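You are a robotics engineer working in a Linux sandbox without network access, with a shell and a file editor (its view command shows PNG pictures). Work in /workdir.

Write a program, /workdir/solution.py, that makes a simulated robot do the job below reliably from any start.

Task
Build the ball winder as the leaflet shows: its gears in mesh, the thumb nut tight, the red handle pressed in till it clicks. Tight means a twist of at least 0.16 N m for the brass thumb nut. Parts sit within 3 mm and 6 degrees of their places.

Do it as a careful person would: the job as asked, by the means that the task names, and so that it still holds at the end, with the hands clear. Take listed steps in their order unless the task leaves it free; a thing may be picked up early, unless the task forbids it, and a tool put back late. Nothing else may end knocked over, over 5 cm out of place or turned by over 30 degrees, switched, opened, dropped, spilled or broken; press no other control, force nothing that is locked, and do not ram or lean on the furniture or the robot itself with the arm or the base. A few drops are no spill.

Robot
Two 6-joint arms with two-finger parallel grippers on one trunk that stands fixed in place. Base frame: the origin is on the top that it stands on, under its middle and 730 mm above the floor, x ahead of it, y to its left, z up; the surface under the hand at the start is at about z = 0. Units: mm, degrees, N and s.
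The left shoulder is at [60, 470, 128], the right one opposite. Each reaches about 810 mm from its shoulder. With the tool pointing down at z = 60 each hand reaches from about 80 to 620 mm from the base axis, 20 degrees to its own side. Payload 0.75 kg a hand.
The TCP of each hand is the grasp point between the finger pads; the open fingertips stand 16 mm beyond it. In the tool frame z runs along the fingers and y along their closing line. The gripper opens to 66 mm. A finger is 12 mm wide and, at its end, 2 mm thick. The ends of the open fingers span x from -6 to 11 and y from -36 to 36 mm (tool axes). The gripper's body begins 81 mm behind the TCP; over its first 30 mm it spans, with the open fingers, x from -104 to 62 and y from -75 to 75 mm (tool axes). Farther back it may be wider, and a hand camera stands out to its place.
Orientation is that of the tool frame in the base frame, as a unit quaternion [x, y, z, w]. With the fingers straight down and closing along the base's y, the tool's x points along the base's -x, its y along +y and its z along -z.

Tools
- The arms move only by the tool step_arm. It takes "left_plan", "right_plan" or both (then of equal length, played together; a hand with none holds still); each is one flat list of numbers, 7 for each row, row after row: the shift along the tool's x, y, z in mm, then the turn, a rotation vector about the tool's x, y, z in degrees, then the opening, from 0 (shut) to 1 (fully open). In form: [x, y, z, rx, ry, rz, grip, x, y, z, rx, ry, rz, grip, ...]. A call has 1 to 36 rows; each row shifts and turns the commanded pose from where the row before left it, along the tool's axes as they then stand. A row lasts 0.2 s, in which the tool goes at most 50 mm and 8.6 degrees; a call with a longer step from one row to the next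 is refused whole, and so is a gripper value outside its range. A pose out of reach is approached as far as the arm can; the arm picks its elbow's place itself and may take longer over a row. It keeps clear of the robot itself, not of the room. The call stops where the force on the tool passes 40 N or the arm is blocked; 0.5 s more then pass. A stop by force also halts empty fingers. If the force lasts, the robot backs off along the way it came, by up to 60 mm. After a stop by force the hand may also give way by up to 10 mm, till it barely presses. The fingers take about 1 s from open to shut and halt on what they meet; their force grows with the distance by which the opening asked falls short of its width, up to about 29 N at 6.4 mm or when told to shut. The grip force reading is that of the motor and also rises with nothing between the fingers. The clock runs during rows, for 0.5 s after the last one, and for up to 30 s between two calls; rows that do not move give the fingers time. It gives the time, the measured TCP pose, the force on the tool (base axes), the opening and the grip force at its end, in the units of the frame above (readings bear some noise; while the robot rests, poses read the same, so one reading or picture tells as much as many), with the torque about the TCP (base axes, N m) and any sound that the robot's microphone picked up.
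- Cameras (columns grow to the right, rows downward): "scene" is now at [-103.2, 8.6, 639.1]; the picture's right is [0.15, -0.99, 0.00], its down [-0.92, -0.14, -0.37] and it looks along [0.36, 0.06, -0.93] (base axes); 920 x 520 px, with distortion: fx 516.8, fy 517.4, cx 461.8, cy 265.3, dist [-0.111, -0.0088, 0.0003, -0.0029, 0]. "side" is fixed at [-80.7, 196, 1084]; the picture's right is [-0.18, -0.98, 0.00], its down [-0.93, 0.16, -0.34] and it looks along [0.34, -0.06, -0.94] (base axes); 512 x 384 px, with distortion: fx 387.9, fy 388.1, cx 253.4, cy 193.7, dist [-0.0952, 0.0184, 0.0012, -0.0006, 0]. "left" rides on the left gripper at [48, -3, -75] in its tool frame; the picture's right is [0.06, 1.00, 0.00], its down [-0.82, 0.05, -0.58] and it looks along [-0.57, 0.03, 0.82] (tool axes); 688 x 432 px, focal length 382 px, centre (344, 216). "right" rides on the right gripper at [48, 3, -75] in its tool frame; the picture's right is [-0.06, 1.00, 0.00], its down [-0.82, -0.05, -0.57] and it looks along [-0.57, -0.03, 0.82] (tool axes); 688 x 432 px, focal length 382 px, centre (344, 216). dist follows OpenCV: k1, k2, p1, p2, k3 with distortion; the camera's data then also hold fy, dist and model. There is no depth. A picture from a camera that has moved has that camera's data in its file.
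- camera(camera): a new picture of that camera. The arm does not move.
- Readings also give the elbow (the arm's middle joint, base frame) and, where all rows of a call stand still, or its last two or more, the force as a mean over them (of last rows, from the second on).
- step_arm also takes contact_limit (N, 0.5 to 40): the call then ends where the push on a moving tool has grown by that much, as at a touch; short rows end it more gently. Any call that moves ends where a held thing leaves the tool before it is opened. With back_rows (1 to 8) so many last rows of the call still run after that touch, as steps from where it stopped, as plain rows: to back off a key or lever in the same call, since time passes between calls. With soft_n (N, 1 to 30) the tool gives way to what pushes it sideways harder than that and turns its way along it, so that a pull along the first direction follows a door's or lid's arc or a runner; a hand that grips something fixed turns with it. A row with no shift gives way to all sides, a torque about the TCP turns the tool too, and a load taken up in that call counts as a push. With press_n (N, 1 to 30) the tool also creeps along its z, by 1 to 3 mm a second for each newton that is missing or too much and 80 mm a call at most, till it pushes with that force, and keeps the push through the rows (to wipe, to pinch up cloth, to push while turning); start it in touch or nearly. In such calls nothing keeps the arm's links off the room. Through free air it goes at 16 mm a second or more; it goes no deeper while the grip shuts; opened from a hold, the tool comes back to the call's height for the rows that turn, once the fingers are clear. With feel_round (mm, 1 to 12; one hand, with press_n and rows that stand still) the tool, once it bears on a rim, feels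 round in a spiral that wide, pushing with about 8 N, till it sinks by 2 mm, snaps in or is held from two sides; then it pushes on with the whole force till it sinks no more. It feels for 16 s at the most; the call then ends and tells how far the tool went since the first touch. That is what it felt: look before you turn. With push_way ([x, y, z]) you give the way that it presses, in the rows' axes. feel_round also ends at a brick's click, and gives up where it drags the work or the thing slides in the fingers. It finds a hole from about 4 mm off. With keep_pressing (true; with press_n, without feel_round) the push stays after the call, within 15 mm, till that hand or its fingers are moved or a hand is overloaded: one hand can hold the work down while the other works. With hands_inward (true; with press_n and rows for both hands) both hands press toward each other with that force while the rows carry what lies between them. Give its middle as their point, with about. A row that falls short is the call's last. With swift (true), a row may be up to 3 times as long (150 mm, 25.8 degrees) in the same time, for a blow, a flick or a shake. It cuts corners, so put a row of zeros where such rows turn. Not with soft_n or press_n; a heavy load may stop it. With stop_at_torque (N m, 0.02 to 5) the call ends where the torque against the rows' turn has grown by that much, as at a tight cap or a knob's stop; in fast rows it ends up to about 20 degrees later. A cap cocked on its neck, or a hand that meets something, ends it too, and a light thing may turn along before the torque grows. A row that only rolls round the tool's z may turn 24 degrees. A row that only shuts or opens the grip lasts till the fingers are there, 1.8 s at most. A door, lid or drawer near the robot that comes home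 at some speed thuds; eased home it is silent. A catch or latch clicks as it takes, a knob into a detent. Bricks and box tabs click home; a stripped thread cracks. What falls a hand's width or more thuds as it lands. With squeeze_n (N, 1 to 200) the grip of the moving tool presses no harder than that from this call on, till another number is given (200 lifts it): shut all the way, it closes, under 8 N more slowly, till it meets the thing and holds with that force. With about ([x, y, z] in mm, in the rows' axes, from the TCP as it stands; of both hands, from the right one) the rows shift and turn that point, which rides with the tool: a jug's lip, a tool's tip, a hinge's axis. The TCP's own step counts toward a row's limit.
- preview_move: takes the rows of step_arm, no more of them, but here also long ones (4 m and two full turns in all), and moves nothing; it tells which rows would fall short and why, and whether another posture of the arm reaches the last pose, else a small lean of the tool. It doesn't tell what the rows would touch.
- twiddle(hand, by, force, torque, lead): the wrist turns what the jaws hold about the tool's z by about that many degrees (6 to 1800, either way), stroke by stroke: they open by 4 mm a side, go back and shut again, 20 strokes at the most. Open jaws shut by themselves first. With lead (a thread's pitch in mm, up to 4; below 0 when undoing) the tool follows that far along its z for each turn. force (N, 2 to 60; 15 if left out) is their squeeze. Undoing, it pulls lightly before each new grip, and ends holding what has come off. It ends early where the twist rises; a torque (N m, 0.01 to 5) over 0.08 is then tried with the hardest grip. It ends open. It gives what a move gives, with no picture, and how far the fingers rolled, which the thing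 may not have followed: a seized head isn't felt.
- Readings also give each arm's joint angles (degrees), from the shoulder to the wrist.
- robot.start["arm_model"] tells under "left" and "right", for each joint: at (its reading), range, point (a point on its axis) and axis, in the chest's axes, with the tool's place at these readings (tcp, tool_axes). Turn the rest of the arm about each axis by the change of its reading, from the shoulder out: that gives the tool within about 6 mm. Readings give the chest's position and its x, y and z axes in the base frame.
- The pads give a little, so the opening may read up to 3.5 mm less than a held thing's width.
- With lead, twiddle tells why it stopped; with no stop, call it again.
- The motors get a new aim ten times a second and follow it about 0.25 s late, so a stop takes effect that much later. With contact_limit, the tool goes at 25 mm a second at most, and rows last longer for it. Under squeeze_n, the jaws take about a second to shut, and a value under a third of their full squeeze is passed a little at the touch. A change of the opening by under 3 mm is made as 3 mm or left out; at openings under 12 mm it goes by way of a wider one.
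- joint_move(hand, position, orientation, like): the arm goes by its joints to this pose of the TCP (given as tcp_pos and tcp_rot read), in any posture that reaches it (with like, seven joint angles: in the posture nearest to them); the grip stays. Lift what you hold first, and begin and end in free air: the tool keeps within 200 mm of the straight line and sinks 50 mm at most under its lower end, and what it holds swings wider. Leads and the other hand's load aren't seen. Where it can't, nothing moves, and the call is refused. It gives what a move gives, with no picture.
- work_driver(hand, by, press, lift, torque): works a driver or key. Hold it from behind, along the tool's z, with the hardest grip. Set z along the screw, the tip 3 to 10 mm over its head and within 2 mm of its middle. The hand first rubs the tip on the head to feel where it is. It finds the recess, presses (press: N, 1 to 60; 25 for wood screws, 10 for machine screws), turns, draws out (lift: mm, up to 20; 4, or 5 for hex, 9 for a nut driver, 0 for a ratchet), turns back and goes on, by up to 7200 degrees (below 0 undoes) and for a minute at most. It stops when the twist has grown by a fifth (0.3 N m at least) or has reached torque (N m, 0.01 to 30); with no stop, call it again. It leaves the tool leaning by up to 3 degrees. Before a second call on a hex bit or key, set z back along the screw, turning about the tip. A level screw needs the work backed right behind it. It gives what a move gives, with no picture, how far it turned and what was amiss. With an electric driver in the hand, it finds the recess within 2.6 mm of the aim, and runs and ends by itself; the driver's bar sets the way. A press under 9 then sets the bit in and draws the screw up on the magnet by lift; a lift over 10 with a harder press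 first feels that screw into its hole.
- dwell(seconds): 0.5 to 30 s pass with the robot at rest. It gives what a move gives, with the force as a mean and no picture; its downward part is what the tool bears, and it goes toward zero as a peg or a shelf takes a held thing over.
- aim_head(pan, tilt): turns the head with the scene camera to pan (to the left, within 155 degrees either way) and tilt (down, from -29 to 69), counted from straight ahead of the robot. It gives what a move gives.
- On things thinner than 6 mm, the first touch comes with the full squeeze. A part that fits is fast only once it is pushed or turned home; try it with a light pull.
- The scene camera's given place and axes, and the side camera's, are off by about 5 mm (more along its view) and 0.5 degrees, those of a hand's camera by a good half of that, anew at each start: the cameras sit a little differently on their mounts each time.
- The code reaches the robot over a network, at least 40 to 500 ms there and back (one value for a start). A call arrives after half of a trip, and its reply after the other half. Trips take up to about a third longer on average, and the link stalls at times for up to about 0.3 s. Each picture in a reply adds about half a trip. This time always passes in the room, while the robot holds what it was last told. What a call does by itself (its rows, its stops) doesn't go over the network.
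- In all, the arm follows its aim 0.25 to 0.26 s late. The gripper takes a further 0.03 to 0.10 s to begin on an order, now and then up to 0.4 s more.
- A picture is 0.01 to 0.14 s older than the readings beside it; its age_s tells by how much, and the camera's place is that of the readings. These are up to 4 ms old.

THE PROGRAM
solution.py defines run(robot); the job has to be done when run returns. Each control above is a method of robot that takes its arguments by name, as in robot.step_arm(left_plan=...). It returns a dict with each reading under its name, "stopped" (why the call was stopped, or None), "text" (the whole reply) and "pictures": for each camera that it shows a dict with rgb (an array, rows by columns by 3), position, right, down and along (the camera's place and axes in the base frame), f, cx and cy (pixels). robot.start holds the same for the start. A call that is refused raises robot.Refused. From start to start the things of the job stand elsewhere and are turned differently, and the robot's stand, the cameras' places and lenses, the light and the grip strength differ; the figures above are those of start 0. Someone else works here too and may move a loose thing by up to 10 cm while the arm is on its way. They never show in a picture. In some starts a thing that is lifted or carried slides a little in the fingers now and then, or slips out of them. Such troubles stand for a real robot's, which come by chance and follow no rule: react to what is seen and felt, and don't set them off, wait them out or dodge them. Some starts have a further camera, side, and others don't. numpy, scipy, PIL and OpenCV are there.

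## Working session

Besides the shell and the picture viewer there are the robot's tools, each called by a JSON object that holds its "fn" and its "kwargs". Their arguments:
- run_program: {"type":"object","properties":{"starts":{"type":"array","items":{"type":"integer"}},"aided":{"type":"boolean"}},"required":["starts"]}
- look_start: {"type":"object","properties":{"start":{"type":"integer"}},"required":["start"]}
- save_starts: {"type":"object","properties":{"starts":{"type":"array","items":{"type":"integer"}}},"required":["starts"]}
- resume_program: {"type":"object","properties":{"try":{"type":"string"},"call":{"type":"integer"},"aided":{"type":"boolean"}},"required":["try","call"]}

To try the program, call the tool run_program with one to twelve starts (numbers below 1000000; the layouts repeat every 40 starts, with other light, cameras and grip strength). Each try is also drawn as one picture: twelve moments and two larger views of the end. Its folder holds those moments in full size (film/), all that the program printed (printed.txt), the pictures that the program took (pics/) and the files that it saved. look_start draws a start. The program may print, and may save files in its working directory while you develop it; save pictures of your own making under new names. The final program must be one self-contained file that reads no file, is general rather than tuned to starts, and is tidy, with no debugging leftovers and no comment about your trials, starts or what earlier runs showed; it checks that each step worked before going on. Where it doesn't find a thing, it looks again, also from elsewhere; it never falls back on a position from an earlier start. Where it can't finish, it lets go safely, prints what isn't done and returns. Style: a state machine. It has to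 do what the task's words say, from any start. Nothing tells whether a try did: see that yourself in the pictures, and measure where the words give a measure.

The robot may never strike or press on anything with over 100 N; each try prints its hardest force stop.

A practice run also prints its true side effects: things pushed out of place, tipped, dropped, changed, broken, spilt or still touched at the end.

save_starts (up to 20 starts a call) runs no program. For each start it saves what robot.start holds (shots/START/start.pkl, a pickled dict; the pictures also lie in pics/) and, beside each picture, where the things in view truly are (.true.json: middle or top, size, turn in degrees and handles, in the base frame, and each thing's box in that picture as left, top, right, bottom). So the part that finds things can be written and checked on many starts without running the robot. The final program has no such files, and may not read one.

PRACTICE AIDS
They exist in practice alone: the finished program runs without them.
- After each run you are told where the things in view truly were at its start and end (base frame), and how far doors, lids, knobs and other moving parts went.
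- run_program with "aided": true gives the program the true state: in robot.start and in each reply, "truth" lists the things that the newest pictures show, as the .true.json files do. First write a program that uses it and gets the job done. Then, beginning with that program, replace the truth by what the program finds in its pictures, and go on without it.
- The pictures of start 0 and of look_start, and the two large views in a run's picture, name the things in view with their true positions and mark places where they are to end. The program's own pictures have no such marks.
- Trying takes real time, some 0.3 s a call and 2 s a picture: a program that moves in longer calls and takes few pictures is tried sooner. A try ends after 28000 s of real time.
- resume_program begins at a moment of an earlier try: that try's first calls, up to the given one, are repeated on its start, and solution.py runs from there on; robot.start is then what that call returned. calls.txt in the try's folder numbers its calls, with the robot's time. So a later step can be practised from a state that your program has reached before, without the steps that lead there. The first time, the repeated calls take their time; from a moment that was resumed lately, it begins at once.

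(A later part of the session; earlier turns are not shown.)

```bash
cd /workdir && cat src/d_sight.py src/e_arm.py
```

```text
# ---------------------------------------------------------------- finding things

MAT_SPOTS = np.array([[x, y, BOARD_TOP] for x in range(-60, 151, 10) for y in range(-290, 281, 10)], float)
MAT_SPOTS = MAT_SPOTS[ground(MAT_SPOTS) == BOARD_TOP]
WORK_AREA = block(200, 420, -50, 50, 50, 0)
WORK_GRID = np.array([[x, y, 20] for x in range(-125, 226, 50) for y in range(-400, 401, 50)], float)

# Tests on the log ratios red/green and green/blue and the log brightness, against the mat's.
COLOURS = {
    GEAR: lambda a, b, light: (b > 0.55) & (a > 0.52 * b) & (a < 1.2 * b) & (a + b > 1.1),
    SPINDLE: lambda a, b, light: (light > 0.3) & (np.abs(a) < 0.25) & (b < 0.25),
    WHEEL: lambda a, b, light: a < -0.3,
    NUT: lambda a, b, light: (b > 0.6) & (a < 0.5 * b),
    HANDLE: lambda a, b, light: (a > 0.45) & (b < 0.45 * a),
    GUIDE: lambda a, b, light: (light < -0.5) & (np.abs(a) < 0.25) & (np.abs(b) < 0.3),
}

# Tilts in which a part comes to rest: as it is laid out, leaning on an edge, and after a tumble.
STANCES = {
    GEAR: ((0,), (16, 30), (90, 155, 180)),
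    SPINDLE: ((0,), (10,), (47, 106, 180)),
    WHEEL: ((0,), (8, 18, 30), (156, 180)),
    NUT: ((0,), (18, 45), (90,)),
    HANDLE: ((85,), (73, 98), (0, 180)),
    GUIDE: ((90,), (78, 102), (0,)),
}

# The quality is the share of a thing's edges that show where they should; the count is their number.
Sighting = namedtuple("Sighting", "pose quality count", defaults=[0])


def tints(shot, grey):
    level = np.log(shot.rgb + 10) - grey
    return level[..., 0] - level[..., 1], level[..., 1] - level[..., 2], level[..., 1]


def mat_grey(shot, solids):
    """The mat's colour in this picture, or None if too little of it shows."""
    spots = MAT_SPOTS[shot.sees(carry(inverse(shot.pose), MAT_SPOTS))]
    spots = spots[~hidden(solids, spots + UP, shot.pose[:3, 3], 0)]
    if len(spots) < 25:
        return None
    level = np.log(shot.colours(shot.pixels(spots)) + 10)
    return np.median(level[level[:, 1] >= np.percentile(level[:, 1], 40)], 0)


def patches(shot, mask, z):
    """The outlines of a mask's patches, laid on the level z."""
    mask = cv2.morphologyEx((mask & (shot.blocked == 0)).astype(np.uint8), cv2.MORPH_OPEN, np.ones((3, 3)))
    contours = cv2.findContours(mask, cv2.RETR_EXTERNAL, cv2.CHAIN_APPROX_NONE)[0]
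    return [shot.on_level(c, z)[:, :2].astype(np.float32) for c in contours if len(c) > 12]


def kit_edges(outline, eye, solids):
    points = outline[:, :3]
    return outline[~(hidden([BASE, HOLDER], points, eye, -0.5) | hidden(POSTS + solids, points, eye, 1.0))]


def fit_kit(shot, place, covariance, board, solids, reaches=(8, 5, 3, 2), search=0):
    """Fits the edges of the base and of the board, which has the given pose; place(x) is the camera's pose."""
    outline = np.vstack([BASE_OUTLINE, moved(board, BOARD_OUTLINE)])
    view = (shot, lambda x: inverse(place(x)), lambda pose: kit_edges(outline, inverse(pose)[:3, 3], solids))
    return fit_outlines([view], covariance, reaches, search)


def fit_slide(shot, board, solids):
    """How the base has slid on the board, and the camera's pose that goes with it."""
    def slid(x):
        return frame((x[6], x[7], 0), x[8] * UP)

    def back(x):
        return inverse(nudged(shot.pose, x[:6]))

    on_base, on_board = (kit_edges(outline, shot.pose[:3, 3], solids)
                         for outline in (BASE_OUTLINE, moved(board, BOARD_OUTLINE)))
    fit = fit_outlines([(shot, lambda x: back(x) @ slid(x), lambda pose: on_base), (shot, back, lambda pose: on_board)],
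                       np.diag([3, 3, 3, 0.5, 0.5, 0.5, 5, 5, 3]) ** 2)
    x = fit.x * (fit.support > 0.6)
    return slid(x), inverse(back(x))


def find_kit(shot):
    """The kit's pose in the robot's frame from a picture of the head, or None."""
    level = np.log(shot.rgb + 10).reshape(-1, 3)
    a, b, light = tints(shot, np.median(level[level[:, 1] > np.median(level[:, 1])], 0))
    wood = cv2.morphologyEx(((b > 0.17) & (b < 0.6) & (a > 0.05)).astype(np.uint8), cv2.MORPH_OPEN, np.ones((7, 7)))
    found = []
    for patch in patches(shot, wood > 0, BASE_TOP):
        centre, (across, along), yaw = cv2.minAreaRect(patch)
        if across > along:
            across, along, yaw = along, across, yaw + 90
        if not (90 < across < 190 and 220 < along < 360):
            continue
        for turn in (0, 180):
            guess = frame((*centre, 0), (0, 0, yaw + turn))
            fit = fit_kit(shot, lambda x: inverse(nudged(guess, x)) @ shot.pose,
                          np.diag([15, 15, 5, 0.6, 0.6, 4]) ** 2, np.eye(4), [], (12, 8, 5, 3, 2), 20)
            kit = nudged(guess, fit.x)
            found.append(Sighting(frame((*kit[:2, 3], 0), (0, 0, bearing(kit[:, 0]))), fit.support))
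    best = max(found, key=lambda sighting: sighting.quality, default=None)
    return best.pose if best and best.quality > 0.55 else None


def part_edges(part, eye, pose, solids):
    """The part's edges, in its own frame, that an eye sees past the other solids."""
    edges = part.outline(carry(inverse(pose), eye))
    return edges[~hidden(solids, carry(pose, edges[:, :3]), eye, -0.8)]


def refine(part, pose, shots, solids, spread, axes=np.eye(3), reaches=(8, 5, 3, 2)):
    """Fits a part's pose to pictures; spread is the doubt of its middle, then of its turn, along the axes."""
    middle = carry(pose, part.middle)

    def at(x):
        return frame(middle + axes @ x[:3], axes @ x[3:]) @ shifted(pose, -middle)

    def view(shot):
        back = inverse(shot.pose)
        return (shot, lambda x: back @ at(x),
                lambda seen: part_edges(part, shot.pose[:3, 3], shot.pose @ seen, solids))

    fit = fit_outlines([view(shot) for shot in shots], np.diag(spread) ** 2.0, reaches)
    return Sighting(at(fit.x), fit.support * min(fit.count / 20, 1), fit.count)


def stances(part, tilts):
    for tilt in tilts:
        count = 1 if tilt % 180 == 0 else 24 if part.height > 50 and 60 < tilt < 120 else 8
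        for way in np.arange(count) * 360 / count:
            for spin in np.arange(3) * 120 / part.teeth if part.teeth else [0]:
                yield frame(turn=way * UP) @ frame(turn=(tilt, 0, 0)) @ frame(turn=spin * UP)


def doubt_at_rest(part, pose):
    """How far a resting part may be off: hardly at all in height and tilt if it stands flat."""
    if abs(pose[2, 2]) > 0.999:
        return 4, 4, 1, 0.5, 0.5, 8
    return 4, 4, 4, 8, 8, 8


def rest_on_ray(part, pose, shot, pixel):
    """The part at rest where its middle shows at this pixel."""
    for _ in range(3):
        middle = carry(pose, part.middle)
        pose = shifted(pose, shot.on_level(pixel, middle[2])[0] - middle)
        rested = part.resting(pose)
        pose = shifted(pose, 0.7 * (rested[:3, 3] - pose[:3, 3]))
    return rested


def slide(part, pose, shot, solids, reach):
    """The pixel, within reach mm, at which the part's middle fits best, and the score there."""
    eye, middle = shot.pose[:3, 3], carry(pose, part.middle)
    edges = moved(inverse(shot.pose) @ pose, part_edges(part, eye, pose, solids))
    edges = edges[edges[:, 9:].any(1) & shot.sees(edges[:, :3])]
    if len(edges) < 12:
        return shot.pixels(middle), 0.0
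    shift, score = shot.best_shift(edges, int(reach * shot.focal[0] / np.linalg.norm(middle - eye)) + 1)
    return shot.pixels(middle) + shift, score


def match_near(part, guesses, shot, solids, reach, spread, axes=np.eye(3)):
    """The best fit near some guessed poses of a part that need not rest on the ground."""
    slid = sorted(((*slide(part, pose, shot, solids, reach), pose) for pose in guesses), key=lambda s: -s[1])
    found = []
    for pixel, _, pose in slid[:3]:
        middle = carry(pose, part.middle)
        way = unit(shot.rays(pixel)[0]) * np.linalg.norm(middle - shot.pose[:3, 3])
        found.append(refine(part, shifted(pose, shot.pose[:3, 3] + way - middle), [shot], solids, spread, axes))
    return max(found, key=lambda sighting: sighting.quality * sighting.count)


def match_again(part, pose, others, shot, solids, reach, spread, axes=np.eye(3)):
    """Confirms a known pose, unless a fit farther off or near one of the other guesses is clearly better."""
    kept = refine(part, pose, [shot], solids, np.divide(spread, 2), axes, (4, 3, 2))
    found = match_near(part, [pose] + others, shot, solids, reach, spread, axes)
    return found if 1 - found.quality < (0.55 if part.tone is DARK else 0.85) * (1 - kept.quality) else kept


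def match_loop(pose, shot, solids):
    """The upright guide's pose with its loop square to the kit, unless the loop clearly fits better turned."""
    square = pose @ frame(turn=-wrap(bearing(pose[:3, 0]), 180) * UP)
    fits = {angle: refine(GUIDE, square @ frame(turn=angle * UP), [shot], solids, (0.7,) * 5 + (3,), reaches=(4, 3, 2))
            for angle in range(-88, 89, 8)}
    best = max(fits.values(), key=lambda sighting: sighting.quality)
    near = max(fits[angle].quality for angle in (-8, 0, 8))
    return best if best.quality > near + 0.05 else Sighting(square, near)


def match_resting(part, tilts, places, shot, solids, reach):
    """Fits of a part that rests with one of these tilts near one of these places."""
    slid = []
    for place in places:
        for stance in stances(part, tilts):
            pose = part.resting(shifted(stance, place - carry(stance, part.middle)))
            slid.append((*slide(part, pose, shot, solids, reach), pose))
    slid.sort(key=lambda entry: -entry[1])
    poses = [rest_on_ray(part, pose, shot, pixel) for pixel, score, pose in slid[:4] if score > 0.1]
    return [refine(part, pose, [shot], solids, doubt_at_rest(part, pose)) for pose in poses]


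def coloured(part, pose, shot, mask, solids):
    """The share of the part's unhidden body that has its colour in the picture."""
    body = carry(pose, part.hull * (0.7, 0.7, 0.9) + 0.1 * part.middle)
    body = body[shot.sees(carry(inverse(shot.pose), body)) & ~hidden(solids, body, shot.pose[:3, 3], -0.8)]
    u, v = np.round(shot.pixels(body)).astype(int).T
    return float(np.mean(mask[v, u])) if len(body) else 0.0


def places_of(part, shot, mask):
    """Where patches of the part's colour lie in the work area, the likeliest first."""
    area = max(np.pi * part.radius ** 2, 1.4 * part.radius * part.height)
    found = []
    for patch in patches(shot, mask, BOARD_TOP + min(part.height / 2, part.radius)):
        centre = np.array([*cv2.minAreaRect(patch)[0], 0.0])
        share = cv2.contourArea(patch) / area
        if gaps([WORK_AREA], centre[None])[0] < 0 and 0.08 < share < 4:
            found.append((abs(np.log(share)), centre))
    return [place for _, place in sorted(found, key=lambda entry: entry[0])][:4]


def find_part(part, shot, grey, solids, near=None, mounts=()):
    """Looks for a part in these upright poses, then lying near a given place, then wherever else it may show."""
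    mask = COLOURS[part](*tints(shot, grey))
    groups = [] if near is None else [([near], 12 + part.height / 5)]
    if part in (SPINDLE, GUIDE):
        groups.append((WORK_GRID[shot.sees(carry(inverse(shot.pose), WORK_GRID))], 30))
    else:
        groups += [([place], 8 + part.height / 5) for place in places_of(part, shot, mask)]
    best = Sighting(None, 0.0)
    if mounts:
        pose, quality, _ = match_near(part, mounts, shot, solids, 2, (0.7, 0.7, 3, 1, 1, 5))
        best = Sighting(pose, 1.2 * quality * min(0.3 + coloured(part, pose, shot, mask, solids), 1))
    for tilts, likelihood in zip(STANCES[part], (1.0, 0.9, 0.8)):
        for places, reach in groups:
            if best.quality > 0.8 * likelihood or not tilts:
                break
            for pose, quality, _ in match_resting(part, tilts, places, shot, solids, reach):
                quality *= min(0.5 + coloured(part, pose, shot, mask, solids), 1) * likelihood
                if tilts is STANCES[part][1] and np.ptp(ground(carry(pose, 1.3 * part.hull))) == 0:
                    quality *= 0.7
                best = max(best, Sighting(pose, quality), key=lambda sighting: sighting.quality)
    return best


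def find_crank_hole(wheel, shot, solids):
    """The wheel's pose turned by whole teeth so that its x axis points at the handle's hole, if that shows."""
    found, eye = [Sighting(wheel, 0.0)], shot.pose[:3, 3]
    for tooth in range(WHEEL.teeth):
        pose = wheel @ frame(turn=(0, 0, tooth * 360 / WHEEL.teeth))
        inner, outer = (carry(pose, ring((CRANK_RADIUS, 0, WHEEL_FACE), radius, ANY, 12)[:, :3]) for radius in (2.2, 7))
        if np.all(shot.sees(carry(inverse(shot.pose), outer)) & ~hidden(solids + placed(pose, WHEEL.core[1:]), inner, eye, 1)):
            inside, around = (np.log(shot.colours(shot.pixels(points)) + 10) @ (1, -0.5, -0.5) for points in (inner, outer))
            redder = np.median(inside) - np.percentile(around, 75)
            found.append(Sighting(pose, redder * (redder > 0.25)))
    return max(found, key=lambda sighting: sighting.quality)
# ---------------------------------------------------------------- the arm's build

def finger_outline(width):
    """The edges of the fingers that a hand camera sees, in the tool's frame."""
    edges = []
    for side in (1, -1):
        near, far, root, outer, back = (np.array([x, side * (y + width / 2), z]) for x, y, z in (
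            (7.0, 0, 16.6), (-1.8, 0, 16.5), (-22.06, 5.65, -39.1), (8.2, 2.6, 15.4), (16.2, 19.5, -24.0)))
        edges += [line(near, far + (1, 0, 0), (0, -side, 0), DARK, 1.0),
                  line(0.97 * far + 0.03 * root, root, (0, -side, 0), DARK, 2.4),
                  line(outer, back, (1, 0, 0.5), DARK, 2.2)]
    return np.vstack(edges)


def finger_cover(shot, mount, width):
    """The pixels that the fingers cover, with a margin."""
    cover = np.zeros((shot.height, shot.width), np.uint8)
    blade = [(8.2, 0, 16.6), (-1.8, 0, 16.5), (-26, 6.7, -50), (-26, 25, -50), (18.5, 25, -35), (8.2, 2.2, 16.6)]
    knuckle = [(x, y, z) for x, z in ((28, -42), (30, -55), (10, -62), (20, -35)) for y in (5, 28)]
    for side in (1, -1):
        for piece in (blade, knuckle):
            corners = (np.array(piece) + (0, width / 2, 0)) * (1, side, 1)
            pixels = np.round(shot.project(carry(inverse(mount), corners))).astype(np.int32)
            cv2.fillConvexPoly(cover, cv2.convexHull(pixels), 1)
    return cv2.dilate(cover, np.ones((11, 11), np.uint8))


def hand_points(width):
    """Points on the fingers, then on the gripper's body and cameras, in the tool's frame."""
    fingers = [(x, side * (width / 2 + y), z)
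               for z in (16, 10, 3, -5, -14, -24, -38, -52, -66)
               for x in np.linspace(max(-2 - 0.37 * (16 - z), -26), min(8 + 0.25 * (16 - z), 30), 4)
               for y in (0.1 * (16 - z), min(2 + 0.44 * (16 - z), 28)) for side in (1, -1)]
    rail = [(x, y, z) for x in (-24, 0, 24) for y in np.linspace(-76, 76, 9) for z in (-80, -100, -125)]
    cameras = [(x, y, z) for y in (-26, 0, 26)
               for x, z in ((44, -70), (63, -70), (63, -95), (-45, -90), (-65, -90), (-85, -90),
                            (-105, -90), (-105, -115), (-105, -140))]
    wrist = [(*(48 * heading(angle))[:2], z) for angle in range(0, 360, 45) for z in (-150, -190, -230)]
    return np.array(fingers), np.array(rail + cameras + wrist)


def hand_solids(width):
    """Rough solids of the fingers, then of the gripper's body, cameras and wrist, in the tool's frame."""
    fingers = [block(half, thick, low, high, 2, side * (width / 2 + thick))
               for side in (1, -1) for half, thick, low, high in ((8, 4, -4, 16), (16, 9, -35, -4), (27, 14, -80, -35))]
    return fingers + [block(26, 77, -130, -79), block(11, 27, -97, -68, 53), block(42, 27, -145, -86, -64),
                      drum(50, -240, -125)]


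def hand_gap(link, width):
    """The least gap between two hands, fingers against fingers aside; link is one's pose in the other's frame."""
    points, body = np.vstack(hand_points(width)), hand_solids(width)[6:]
    return min(gaps(body, carry(pose, points)).min() for pose in (link, inverse(link)))


class Chain:
    """An arm's six moving joints, in the robot's frame."""

    def __init__(self, model, reading):
        self.used = [k for k, axis in enumerate(model["axis"]) if np.any(axis)]
        chest = frame(reading["chest position"])
        self.points = carry(chest, model["point"])[self.used]
        self.axes = unit(np.array(model["axis"])[self.used])
        self.at = np.array(model["at"])[self.used]
        self.range = np.array(model["range"])[self.used]
        self.tool = chest @ frame(model["tcp"])
        self.tool[:3, :3] = Rotation.from_matrix(np.transpose(model["tool_axes"])).as_matrix()

    def forward(self, joints):
        """The tool's pose, and its twist for a degree of each joint."""
        pose, points, axes = np.eye(4), [], []
        for point, axis, angle in zip(self.points, self.axes, joints - self.at):
            points.append(carry(pose, point))
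            axes.append(pose[:3, :3] @ axis)
            turn = frame(turn=axis * angle)
            turn[:3, 3] = point - turn[:3, :3] @ point
            pose = pose @ turn
        pose = pose @ self.tool
        points, axes = carry(inverse(pose), points), np.array(axes) @ pose[:3, :3]
        return pose, np.hstack([np.radians(np.cross(points, axes)), axes]).T

    def solve(self, target, joints):
        """The joint angles near the given ones that reach a pose, or None."""
        weights = np.array([1, 1, 1, 4, 4, 4.0])
        for _ in range(30):
            pose, jacobian = self.forward(joints)
            miss = twist_of(inverse(pose) @ target) * weights
            if np.linalg.norm(miss) < 0.02:
                return joints
            jacobian = jacobian * weights[:, None]
            step = np.linalg.solve(jacobian.T @ jacobian + 0.01 * np.eye(6), jacobian.T @ miss)
            joints = joints + step / max(1, np.abs(step).max() / 25)
        return None

    def posture(self, target):
        """Joint angles with the elbow up that reach a pose well inside their ranges, or None."""
        swivel, sense = bearing(carry(target, (0, 0, -200)) - self.points[0]), self.axes[0, 2]
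        roll = wrap(swivel - bearing(target[:3, 2] - target[:3, 0]))
        joints = self.solve(target, np.array([sense * swivel, 10, 85, 0, 85, sense * roll]))
        if joints is None:
            return None
        joints[5] = wrap(joints[5])
        inside = np.all((joints > self.range[:, 0] + 6) & (joints < self.range[:, 1] - 6))
        return joints if inside and joints[2] > 22 and joints[4] > 8 and abs(joints[3]) < 100 else None
```

```bash
cd /workdir && cat src/f_hand.py src/g_bench.py
```

```text
# ---------------------------------------------------------------- the hands

class Setback(Exception):
    """A step did not work; the message says how."""


class Drift:
    """Learns, as a Gaussian process over the joint angles, how the tool lies off its reading."""

    STEADY = np.diag(np.square([0.7] * 6 + [3, 3, 3, 3, 3, 3.5] + [8, 8, 2, 0.3, 0.3, 0.8]))
    SMOOTH = np.diag(np.square([0.1, 0.2, 0.25, 0.3, 0.3, 0.4]))
    LOCAL = np.diag(np.square([0.4, 0.4, 0.5, 0.2, 0.2, 0.2]))
    SINGLE = np.diag(np.square([0.2, 0.2, 0.3, 0.08, 0.08, 0.08]))

    def __init__(self, chain):
        self.chain, self.sites, self.evidence, self.pull = chain, [], [], []
        self.mix, self.weights = np.zeros((0, 0)), np.zeros(0)

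    def site(self, joints):
        pose, jacobian = self.chain.forward(joints)
        back, outer = pose[:3, :3].T, np.zeros((6, 6))
        outer[:3, :3] = outer[3:, 3:] = back
        outer[:3, 3:] = np.radians(back @ np.cross(np.eye(3), pose[:3, 3]).T)
        return joints, np.hstack([jacobian, np.eye(6), outer])

    def kernel(self, left, right):
        (qa, a), (qb, b) = (map(np.array, zip(*sites)) for sites in (left, right))
        apart = np.sum(((qa[:, None] - qb) * (1, 1, 1, 1, 1, 0.5)) ** 2, 2)[:, None, :, None]
        steady = np.einsum("iak,jbk->iajb", a @ self.STEADY, b)
        smooth = np.einsum("iak,jbk->iajb", a[..., :6] @ self.SMOOTH, b[..., :6])
        total = steady + smooth * np.exp(-apart / 2400) + self.LOCAL[:, None] * np.exp(-apart / 200)
        return total.reshape(6 * len(left), -1)

    def expect(self, joints):
        """The tool's twist off its reading at these joint angles, and its covariance."""
        here = [self.site(joints)]
        covariance = self.kernel(here, here) + self.SINGLE
        if not self.sites:
            return np.zeros(6), covariance
        link = self.kernel(here, self.sites)
        return link @ self.weights, covariance - link @ self.mix @ link.T

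    def learn(self, joints, fit):
        """Takes in a fit that was made round the expected twist."""
        twist, covariance = self.expect(joints)
        self.pull.append(fit.evidence @ (twist + fit.x) + np.linalg.solve(covariance, fit.x))
        self.evidence.append(fit.evidence)
        self.sites.append(self.site(joints))
        for notes in (self.pull, self.evidence, self.sites):
            del notes[3:-50]
        evidence = block_diag(*self.evidence)
        kernel = self.kernel(self.sites, self.sites) + np.kron(np.eye(len(self.sites)), self.SINGLE)
        gain = np.linalg.inv(np.eye(len(kernel)) + evidence @ kernel)
        self.mix, self.weights = gain @ evidence, gain @ np.concatenate(self.pull)


class Hand:
    """One arm with its gripper and camera. Its poses are true poses in the kit's frame."""

    def __init__(self, bench, side):
        self.bench, self.side, self.sense = bench, side, 1 if side == "left" else -1
        self.chain = Chain(bench.reading["arm_model"][side], bench.reading)
        self.drift = Drift(self.chain)
        self.mount = inverse(self.read) @ Shot(bench.picture(side)).pose
        self.aim, self.slack = self.joints, np.zeros(6)
        self.opening, self.grey = FULL_OPENING, np.full(3, 4.6)
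        self.load = self.held = None

    def value(self, name):
        return self.bench.reading[f"{self.side}_{name}"]

    @property
    def read(self):
        pose = frame(self.value("tcp_pos"))
        pose[:3, :3] = Rotation.from_quat(self.value("tcp_rot")).as_matrix()
        return pose

    @property
    def joints(self):
        angles = np.array(self.value("joint angles"))[self.chain.used]
        exact = self.chain.solve(self.read, angles)
        return angles if exact is None else exact

    @property
    def pose(self):
        return nudged(inverse(self.bench.kit) @ self.read, self.drift.expect(self.joints)[0])

    @property
    def width(self):
        return self.value("grip_width")

    @property
    def shoulder(self):
        return carry(inverse(self.bench.kit), self.chain.points[0])

    @property
    def holds(self):
        return self.load is not None and self.width > 5

    def joints_for(self, target):
        """The joint readings at which the tool truly is at a pose, or None."""
        joints = self.chain.posture(self.bench.kit @ target)
        if joints is None:
            return None
        twist = self.drift.expect(joints)[0]
        return self.chain.solve(self.bench.kit @ target @ inverse(frame(twist[:3], twist[3:])), joints)

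    # -- moving

    def play(self, rows, **options):
        """Runs rows of six numbers at the present opening; tells why they stopped, if they did."""
        for first in range(0, len(rows), 36):
            plan = [float(v) for row in rows[first:first + 36] for v in (*row, self.opening / FULL_OPENING)]
            stopped = self.bench.call("step_arm", **{f"{self.side}_plan": plan}, **options)["stopped"]
            if stopped:
                self.aim, self.slack = self.joints, np.zeros(6)
                return stopped
        return None

    def roll(self, angle, step, **options):
        """Turns the tool about its own axis, clockwise as it looks."""
        count = int(abs(angle) / step) + 1
        self.aim = self.aim + np.eye(6)[5] * angle * np.sign(self.chain.forward(self.aim)[1][5, 5])
        return self.play([np.eye(6)[5] * angle / count] * count + [np.zeros(6)] * 2, **options)

    def push(self, force, rows=3, **options):
        """Presses along the tool, which leaves every joint's slack taken up that way."""
        self.play([np.zeros(6)] * rows, press_n=force, **options)
        self.aim = self.joints
        way = np.linalg.solve(self.chain.forward(self.aim)[1], np.eye(6)[2])
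        self.slack = self.play_at(self.read) * np.clip(20 * way, -1, 1)

    def play_at(self, pose):
        """How far each joint trails its aim through friction, which grows with the reach."""
        reach = np.linalg.norm((carry(pose, (0, 0, -100)) - self.chain.points[0])[:2])
        return np.array([0.08, 0.2 + 0.0019 * reach, 0.38, 0.08, 0.15, 0.08])

    def rows_to(self, targets, step):
        """Rows along straight lines through the targets that also take up the joints' slack."""
        rows, joints, forward = [], self.joints, lambda angles: self.chain.forward(angles)[0]
        for target in targets:
            start, end = joints, self.joints_for(target)
            if end is None:
                raise Setback(f"the {self.side} arm cannot reach there")
            first, last = forward(start), forward(end)
            length = np.linalg.norm(last[:3, 3] - first[:3, 3])
            turn = max(np.abs(end - start).max(), np.linalg.norm(turn_of(inverse(first) @ last)))
            count = int(max(length / step, turn / 4.5)) + 1
            for share in np.arange(1, count + 1) / count:
                share -= 0.4 * np.sin(2 * np.pi * share) / (2 * np.pi)
                pose = forward(start + share * (end - start))
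                pose[:3, 3] = first[:3, 3] + share * (last[:3, 3] - first[:3, 3])
                reached = self.chain.solve(pose, joints)
                if reached is None:
                    raise Setback(f"the {self.side} arm finds no way there")
                slack = np.clip(self.slack + 10 * (reached - joints), -self.play_at(pose), self.play_at(pose))
                aim = self.aim + reached - joints + slack - self.slack
                rows += split_row(inverse(forward(self.aim)) @ forward(aim))
                self.aim, self.slack, joints = aim, slack, reached
        return rows

    def glide(self, *targets, step=28.0, **options):
        aim, slack = self.aim, self.slack
        try:
            rows = self.rows_to(targets, step)
        except Setback:
            self.aim, self.slack = aim, slack
            raise
        return self.play(rows + [np.zeros(6)], **options)

    def settle(self, target, across, along, tries=5):
        """Corrects the tool until it is this near its target, across and along its axis, or is held up."""
        lag = 0.0
        for _ in range(tries):
            x, y, z, *turn = twist_of(inverse(target) @ self.pose)
            lag -= z
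            if np.hypot(x, y) < across and abs(z) < along and np.linalg.norm(turn) < 1.0:
                return
            if lag > 8 or self.glide(target, step=10):
                return

    def back_off(self, distance):
        """Draws the tool back along its axis, as far as the arm can."""
        try:
            self.glide(backed(self.pose, distance), step=14)
        except Setback:
            self.play([np.eye(6)[2] * -distance / 4] * 4)
            self.aim, self.slack = self.joints, np.zeros(6)

    def open(self, width):
        self.opening = float(np.clip(width, 0, FULL_OPENING))
        self.play([np.zeros(6)] * 2)

    # -- seeing

    def find_mount(self):
        """Fits the camera's seat on the gripper to the edges of the open fingers."""
        shot, edges, fits = Shot(self.bench.picture(self.side)), finger_outline(self.width), []
        for depth in (-7, -3.5, 0, 3.5, 7):
            guess = nudged(self.mount, (0, 0, depth, 0, 0, 0))
            fit = fit_outlines([(shot, lambda x: inverse(nudged(guess, x)), lambda pose: edges)],
                               np.diag([2, 2, 3, 0.3, 0.3, 0.3]) ** 2, (12, 8, 5, 3, 2), 20)
            fits.append(Sighting(nudged(guess, fit.x), fit.support))
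        return max(fits, key=lambda sighting: sighting.quality)

    def look(self):
        """A picture with its true pose, found from the kit's edges where these show."""
        shot, joints = Shot(self.bench.picture(self.side)), self.joints
        shot.blocked = finger_cover(shot, self.mount, self.width)
        tool, covariance = self.pose, self.drift.expect(joints)[1]
        doubt = np.sqrt(np.diag(covariance))
        search = int(min(6 * np.hypot(doubt[:2].max(), 3 * doubt[3:5].max()), 70))
        solids = self.bench.loads() + self.bench.standing() + self.bench.beside(self)
        fit = fit_kit(shot, lambda x: nudged(tool, x) @ self.mount, covariance, self.bench.board, solids,
                      *(((20, 12, 8, 5, 3, 2), search) if search > 12 else ((6, 4, 3, 2), 0)))
        shot.anchored = fit.support > 0.6 and fit.count > 25
        if shot.anchored:
            self.drift.learn(joints, fit)
        shot.pose = self.pose @ self.mount
        grey = mat_grey(shot, FIXTURES + solids)
        self.grey = self.grey if grey is None else grey
        return shot


def split_row(step):
    """A step as one row, or as several where it is too long for one."""
    twist = twist_of(step)
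    count = int(max(np.linalg.norm(twist[:3]) / 48, np.linalg.norm(twist[3:]) / 8.3)) + 1
    turn = frame(turn=-twist[3:] / count)[:3, :3]
    return [np.r_[np.linalg.matrix_power(turn, k) @ twist[:3], twist[3:]] / count for k in range(count)]
# ---------------------------------------------------------------- the bench

class Bench:
    """The robot's link, and what is known about the things round it."""

    def __init__(self, robot):
        self.robot, self.reading = robot, robot.start
        self.kit, self.board, self.placed = np.eye(4), np.eye(4), False
        self.poses, self.heard = {}, ""
        self.left, self.right = self.hands = [Hand(self, "left"), Hand(self, "right")]

    def call(self, name, **arguments):
        try:
            self.reading = getattr(self.robot, name)(**arguments)
        except self.robot.Refused as refusal:
            raise Setback(f"{name} was refused: {refusal}") from refusal
        self.heard += str(self.reading.get("heard", ""))
        return self.reading

    def picture(self, camera):
        return self.robot.camera(camera=camera)["pictures"][camera]

    def other(self, hand):
        return self.right if hand is self.left else self.left

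    def standing(self, but=None):
        """The solids of the parts that lie or sit somewhere."""
        return [solid for part, pose in self.poses.items() if part is not but for solid in placed(pose, part.solids)]

    def loads(self):
        return [solid for hand in self.hands if hand.load for solid in placed(hand.pose @ hand.held, hand.load.solids)]

    def beside(self, hand):
        """The solids of the other hand."""
        other = self.other(hand)
        return placed(other.pose, hand_solids(other.width))

    def obstacles(self, but=None):
        """All that a hand must keep clear of, the ground aside."""
        body = [drum(58, 0, 60), drum(38, 0, 700, -5, 0)]
        for hand in self.hands:
            x, y = hand.chain.points[0, :2]
            body += [drum(105, 0, 22, x, y), drum(72, 0, 190, x, y)]
        return [BASE, HOLDER] + POSTS + placed(inverse(self.kit), body) + self.standing(but)

    def travel(self, hand, target, step=28.0):
        """Takes a hand up, across and down to a pose, no higher than the way needs."""
        start, end = hand.pose, hand.joints_for(target)
        if end is None:
            raise Setback(f"the {hand.side} arm cannot reach there")
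        points = np.vstack(hand_points(hand.width))
        if hand.load:
            points = np.vstack([points, carry(hand.held, hand.load.hull)])
        way, first = [], hand.joints
        for share in np.linspace(0, 1, 25):
            pose = inverse(self.kit) @ hand.chain.forward(first + share * (end - first))[0]
            pose[:3, 3] = start[:3, 3] + share * (target[:3, 3] - start[:3, 3])
            way.append(pose)
        solids, level, room = self.obstacles() + self.beside(hand) + [BOARD, TABLE], None, -np.inf
        for height in np.arange(min(start[2, 3], target[2, 3]), 330, 12.0):
            if room > 16 or hand.joints_for(raised(target, height)) is None:
                break
            gap = gaps(solids, np.vstack([carry(raised(pose, height), points) for pose in way])).min()
            if gap > room + 1:
                level, room = height, gap
        stops = [raised(pose, level) for pose in (start, target) if level > pose[2, 3] + 3]
        stops = [pose for pose in stops if hand.joints_for(pose) is not None]
        stopped = hand.glide(*stops, target, step=step)
        if stopped:
            raise Setback(f"the {hand.side} arm was stopped: {stopped}")

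    def parking(self, hand):
        shoulder = hand.chain.points[0]
        return inverse(self.kit) @ hand_pose(shoulder * (1, 0.96, 0) + (160, 0, 240), 0)

    def parked(self, hand):
        return np.linalg.norm(hand.pose[:3, 3] - self.parking(hand)[:3, 3]) < 40

    def park(self, hand):
        """Takes a hand out of the way, to its own side."""
        if not self.parked(hand):
            self.travel(hand, self.parking(hand))

    def overview(self, pan, tilt):
        """A picture from the head with its true pose, or None. The kit's frame follows the base if that has slid."""
        if np.abs(np.subtract(self.reading["head pan, tilt"], (pan, tilt))).max() > 2:
            self.call("aim_head", pan=pan, tilt=tilt)
        shot = Shot(self.picture("scene"))
        solids = self.standing() + self.loads() + self.beside(self.left) + self.beside(self.right)
        given = inverse(self.kit) @ shot.pose
        fit = fit_kit(shot, lambda x: nudged(given, x), np.diag([5, 5, 8, 1, 1, 1.0]) ** 2, self.board, solids, search=12)
        if fit.support < 0.5:
            return None
        shot.pose = nudged(given, fit.x)
        slid, camera = fit_slide(shot, self.board, solids)
        self.kit, self.board, shot.pose = self.kit @ slid, inverse(slid) @ self.board, inverse(slid) @ camera
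        return shot
```

```bash
cd /workdir && cat src/h_plans.py
```

```text
# ---------------------------------------------------------------- planning grasps and seats

# The fingers close on a part at height z of its axis, which then lies at (x, 0, depth) in the tool's frame.
# The hand leans on a peg so that its camera sees the peg's foot.
Hold = namedtuple("Hold", "z x depth width lean", defaults=[0])
TOP_HOLDS = {GEAR: Hold(19, 2, 11, 22), SPINDLE: Hold(108, 2, 0, 40), WHEEL: Hold(23, 2, 8, 28),
             NUT: Hold(9, 0, 11, 26.6), HANDLE: Hold(60, 2, 5, 18.3, -12), GUIDE: Hold(56, 2, 6, 13, -12)}
SIDE_HOLDS = {SPINDLE: [Hold(62, 2, 3, 36)],
              HANDLE: [Hold(25, 3, 11.5, 12), Hold(18, 3, 11.5, 12.4), Hold(33, 3, 11.5, 11.7), Hold(59, 3, 9, 18.3)],
              GUIDE: [Hold(27, 3, 11.5, 13), Hold(50, 3, 11.5, 13)]}
CLEAR_OPENING, NARROW_OPENING = 20.0, 11.0
# How much wider than a part the fingers come down, how far off its middle, and the cost of that.
STRADDLES = ((CLEAR_OPENING, 0, 0), (NARROW_OPENING, 0, 4.5), (NARROW_OPENING, 3, 10), (NARROW_OPENING, -3, 10))
# The cost of setting a part down on the way, to take it anew.
RELAY = 40.0

# Where a part's foot ends, and how far above that it first meets its post or hole.
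Seat = namedtuple("Seat", "place rise")
SEATS = {GEAR: Seat((0, GEAR_Y, WASHER_TOP), 21.3), SPINDLE: Seat((0, SPINDLE_Y, WASHER_TOP), 51.3),
         WHEEL: Seat((0, WHEEL_Y, WASHER_TOP), 43.8), NUT: Seat((0, WHEEL_Y, 70.2), 11.8),
         HANDLE: Seat((-CRANK_RADIUS, WHEEL_Y, WASHER_TOP + 1.6), 10.5), GUIDE: Seat((0, GUIDE_Y, 21.0), 16.0)}
GUIDE_STAND = frame((105, 245, 11))

Grasp = namedtuple("Grasp", "hand pose hold opening")


def grasp_pose(pose, hold, spin, lean):
    """The tool on a part: lean turns it about its closing line, from along the part's axis."""
    return (pose @ frame(hold.z * UP, (0, 0, spin)) @ frame(turn=(0, hold.lean + lean, 0))
            @ np.diag([-1.0, 1, -1, 1]) @ frame((-hold.x, 0, -hold.depth)))


def tilt_of(tool):
    return angle_between(tool[:3, 2], -UP)


def crowding(poses, width, solids):
    """A cost for each pose of the tool that grows as it comes near the solids, the ground or the backdrop."""
    fingers, body = hand_points(width)

    def least(points, things):
        return gaps(things, np.vstack([carry(pose, points) for pose in poses])).reshape(len(poses), -1).min(1)

    def short(gap, wanted):
        return np.maximum(wanted - gap, 0)

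    nearest = least(fingers, solids)
    return (short(nearest, 6) ** 2 + 20 * short(nearest, 1.5) ** 2 + 8 * short(least(fingers, [BOARD, TABLE]), 1.5) ** 2
            + short(least(body, solids + [BOARD, TABLE]), 20) ** 2 / 8
            + short(least(np.vstack([fingers, body]), [BACKDROP]), 10) / 2)


def strain(hand, poses):
    """A cost for reaching all these poses; infinite if one is out of reach."""
    cost = 0.0
    for pose in poses:
        joints = hand.chain.posture(hand.bench.kit @ pose)
        if joints is None:
            return np.inf
        cost = max(cost, max(70 - joints[2], 0) / 4 + max(abs(joints[5]) - 120, 0) / 8 + (joints[5] / 90) ** 2)
    return cost


def cheapest(options, extra):
    """The option of least cost and that cost, of (cost, option) pairs; extra(option) adds to each."""
    best, least = None, np.inf
    for cost, option in sorted(options, key=lambda pair: pair[0]):
        if cost >= least:
            break
        cost += extra(option)
        if cost < least:
            best, least = option, cost
    return best, least


def seat_of(bench, part):
    """The place of a part's foot in the finished winder."""
    if part is HANDLE:
        return carry(bench.poses[WHEEL], (CRANK_RADIUS, 0, 0)) * (1, 1, 0) + SEATS[part].place[2] * UP
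    return np.array(SEATS[part].place, float)


def mounts_of(bench, part):
    """The upright poses in which a part may stand on its post or in its hole."""
    if part is HANDLE and WHEEL not in bench.poses:
        return []
    return [shifted(stance, seat_of(bench, part) + height * UP)
            for height in np.arange(0, SEATS[part].rise - 2, 6) for stance in stances(part, [0])]


def is_mounted(bench, part, pose):
    """Whether the part has entered its post or hole."""
    x, y, z = pose[:3, 3] - seat_of(bench, part)
    return np.hypot(x, y) < 4 and -6 < z < SEATS[part].rise - 1 and pose[2, 2] > 0.97


def plan_seat(bench, hand, part, held, step=20):
    """The pose in which a part held like this is best seated, and its cost."""
    seats = [frame(seat_of(bench, part), (0, 0, spin)) for spin in range(0, 360, 180 if part is GUIDE else step)]
    tools = [seat @ inverse(held) for seat in seats]
    solids = [solid for solid in bench.obstacles(but=part) if gaps([solid], seats[0][None, :3, 3] + UP)[0] > 0]
    costs = crowding(tools, TOP_HOLDS[part].width + CLEAR_OPENING, solids) + tilt_of(tools[0]) ** 2 / 40
    # The camera finds more of the kit's edges when it looks away from the robot.
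    costs += [1 + tool[0, 0] for tool in tools]
    if part is GUIDE:
        costs[1] += 15
    above = (SEATS[part].rise + 25) * UP
    return cheapest(zip(costs, seats),
                    lambda seat: strain(hand, [seat @ inverse(held), shifted(seat, above) @ inverse(held)]))


def seat_costs(bench, part):
    """For each hand, the cost of seating a part that it holds from the top."""
    held = inverse(grasp_pose(np.eye(4), TOP_HOLDS[part], 0, 0))
    return {hand: plan_seat(bench, hand, part, held, 45)[1] for hand in bench.hands}


def grasp_options(part, pose):
    """Tool poses that close across the part's axis and point about down, each with its hold and lean."""
    up = pose[2, :3]
    level = bearing(up) if up[2] < 0.9995 else 0.0
    for spin in (0, 180) if part is GUIDE and up[2] > 0.9 else level + np.arange(0, 360, 15):
        plumb = bearing((up[2], up @ heading(spin)))
        leans = [(TOP_HOLDS[part], 0.0)]
        leans += [(hold, plumb + more) for hold in SIDE_HOLDS.get(part, []) for more in (0, 12, -12, 25, -25)
                  if 60 < abs(plumb + more) < 125]
        if 10 < abs(plumb) < 60:
            leans += [(TOP_HOLDS[part], share * plumb) for share in (0.35, 0.7, 1)]
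        for hold, lean in leans:
            tool = grasp_pose(pose, hold, spin, lean)
            if tilt_of(tool) < 42:
                yield tool, hold, lean


def apart(a, b):
    """How unlike two poses are, a degree counting as a millimetre."""
    return np.linalg.norm(twist_of(inverse(a) @ b))


def plan_grasp(bench, part, failed=(), before=None):
    """The best way to take a part with its seat in mind, unlike the failed grasps and like the one before."""
    pose, solids, seating = bench.poses[part], bench.obstacles(but=part), seat_costs(bench, part)
    options = []
    for middle, hold, lean in grasp_options(part, pose):
        for room, side, cost in STRADDLES:
            tool = middle @ frame((0, side, 0))
            cost += crowding([tool, backed(tool, 25)], hold.width + room, solids).max() + tilt_of(tool) ** 2 / 60
            cost += abs(lean) / 4 if hold is TOP_HOLDS[part] else SIDE_HOLDS[part].index(hold)
            cost += sum(max(16 - apart(grasp.pose, tool), 0) for grasp in failed)
            for hand in bench.hands:
                change = 0 if before is None else apart(before.pose, tool) / 4 + 20 * (hand is not before.hand)
                options.append((cost + change, Grasp(hand, tool, hold, hold.width + room)))

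    def onward(grasp):
        cost, held = strain(grasp.hand, [grasp.pose, backed(grasp.pose, 50)]), inverse(grasp.pose) @ pose
        if cost == np.inf:
            return cost
        if grasp.hold is not TOP_HOLDS[part]:
            return cost + min(seating[bench.other(grasp.hand)] + takeovers(part, held)[0][0], RELAY)
        plain = part is not GUIDE and held[2, 2] < -0.999
        return cost + min(seating[grasp.hand] if plain else plan_seat(bench, grasp.hand, part, held, 45)[1], RELAY)

    grasp, cost = cheapest(options, onward)
    if cost > 200:
        raise Setback(f"there is no way to grasp the {part.name}")
    return grasp


def takeovers(part, held):
    """The other hand's grasps from the top on a part held like this, in the part's frame; the cheapest first."""
    hold = TOP_HOLDS[part]
    spins = (0, 180) if part is GUIDE else bearing(held[1, :2]) + np.arange(0, 360, 45)
    tools = [grasp_pose(np.eye(4), hold, spin, 0) for spin in spins]
    between = hold.z - carry(inverse(held), (3, 0, 11))[2]
    gap = [min(between + 2, *(hand_gap(held @ backed(tool, distance), 40) for distance in (0, 25, 50))) for tool in tools]
    return sorted(((max(26 - least, 0) ** 2 / 4, tool) for least, tool in zip(gap, tools)), key=lambda pair: pair[0])


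def plan_meeting(bench, giver):
    """Where in the air the giver should hold its part, and the other hand's grasp on it from the top."""
    part, taker = giver.load, bench.other(giver)
    hold, solids, options = TOP_HOLDS[part], bench.obstacles(), []
    place = carry(inverse(bench.kit), (215, 0, 0)) + (0, -15, 165 + part.radius)
    grasps = [(cost, tool) for cost, tool in takeovers(part, giver.held) if cost < 30]
    for way in np.sign(taker.chain.points[0, 1]) * 90 + np.array([0, 25, -25, 50, -50]):
        for tilt in (45, 30, 60):
            for spin in range(0, 360, 20):
                pose = frame(place, way * UP) @ frame(turn=(0, tilt, 0)) @ frame(-hold.z / 2 * UP, spin * UP)
                offer = pose @ inverse(giver.held)
                if tilt_of(offer) < 70:
                    options += [(cost + (tilt_of(offer) ** 2 + tilt ** 2) / 200, (offer, pose @ tool)) for cost, tool in grasps]
    meeting, _ = cheapest(options, lambda pair: crowding(pair, 40, solids).sum() + strain(giver, [pair[0], backed(pair[0], 60)])
                          + strain(taker, [pair[1], backed(pair[1], 70)]))
    if meeting is None:
        raise Setback("the hands cannot meet")
    return meeting[0], Grasp(taker, meeting[1], hold, hold.width + CLEAR_OPENING + 6)


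def plan_rest(bench, hand):
    """A free place on the mat, near both arms, and the pose of the tool that sets its load down there."""
    part, solids, options = hand.load, bench.obstacles(), []
    plumb = hand_pose((0, 0, 0), 0)
    lean = angle_between((plumb @ hand.held)[:3, 2], UP)
    stance = UP if lean < 60 else unit((plumb @ hand.held)[:3, 2] * (1, 1, 0)) if lean < 125 else -UP
    level = turn_of(swing((plumb @ hand.held)[:3, 2], stance))
    tool = frame(turn=level * min(1, 25 / max(np.linalg.norm(level), 1))) @ plumb
    middle = carry(inverse(bench.kit), (0, 0, 0))[1]
    for x in (95, 110, 125):
        for y in range(-200, 201, 25):
            for yaw in range(0, 360, 45):
                pose = frame(turn=(0, 0, yaw)) @ tool @ hand.held
                pose = part.resting(shifted(pose, (x, middle + y, 0) - carry(pose, part.middle)))
                hull = carry(pose, part.hull)
                room = min(gaps(solids, hull).min(), gaps([TABLE], hull).min() + 200 * (np.ptp(ground(hull)) == 0))
                options.append((max(30 - room, 0) ** 2 / 8 + abs(y) / 5, pose @ inverse(hand.held)))
    width = hand.width + CLEAR_OPENING
    tool, _ = cheapest(options, lambda pose: crowding([pose], width, solids)[0] + strain(hand, [pose, backed(pose, 50)]))
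    if tool is None:
        raise Setback(f"there is no place to set the {part.name} down")
    return tool


def views_of(bench, place):
    """Hands and poses from which their cameras see a place from near by; the nearer hand first."""
    for hand in sorted(bench.hands, key=lambda hand: np.linalg.norm(hand.shoulder - place)):
        for turn in (0, 70, -70):
            yaw = bearing(place - hand.shoulder) + turn
            views = [hand_pose(place * (1, 1, 0) - 10 * heading(yaw) + level * UP, yaw) for level in (130, 200)]
            clear = crowding(views, FULL_OPENING, bench.obstacles()) < 15
            yield from [(hand, view) for view, free in zip(views, clear) if free and hand.joints_for(view) is not None][:1]


def room_to_roll(bench, hand, sense):
    """How far the tool can turn about its axis, one way or the other, within its range and clear of things."""
    angles = sense * np.arange(0, 240, 10)
    wrist = hand.joints[5] + angles * np.sign(hand.chain.forward(hand.joints)[1][5, 5])
    solids = [solid for solid in bench.obstacles() if gaps([solid], carry(hand.pose, [20 * UP]))[0] > 15]
    costs = crowding([hand.pose @ frame(turn=angle * UP) for angle in angles], hand.width, solids)
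    free = ((np.abs(wrist) < 160) & (costs < max(6, costs[0] + 1.5)))[1:]
    return sense * 10.0 * np.argmin(np.r_[free, False])
```

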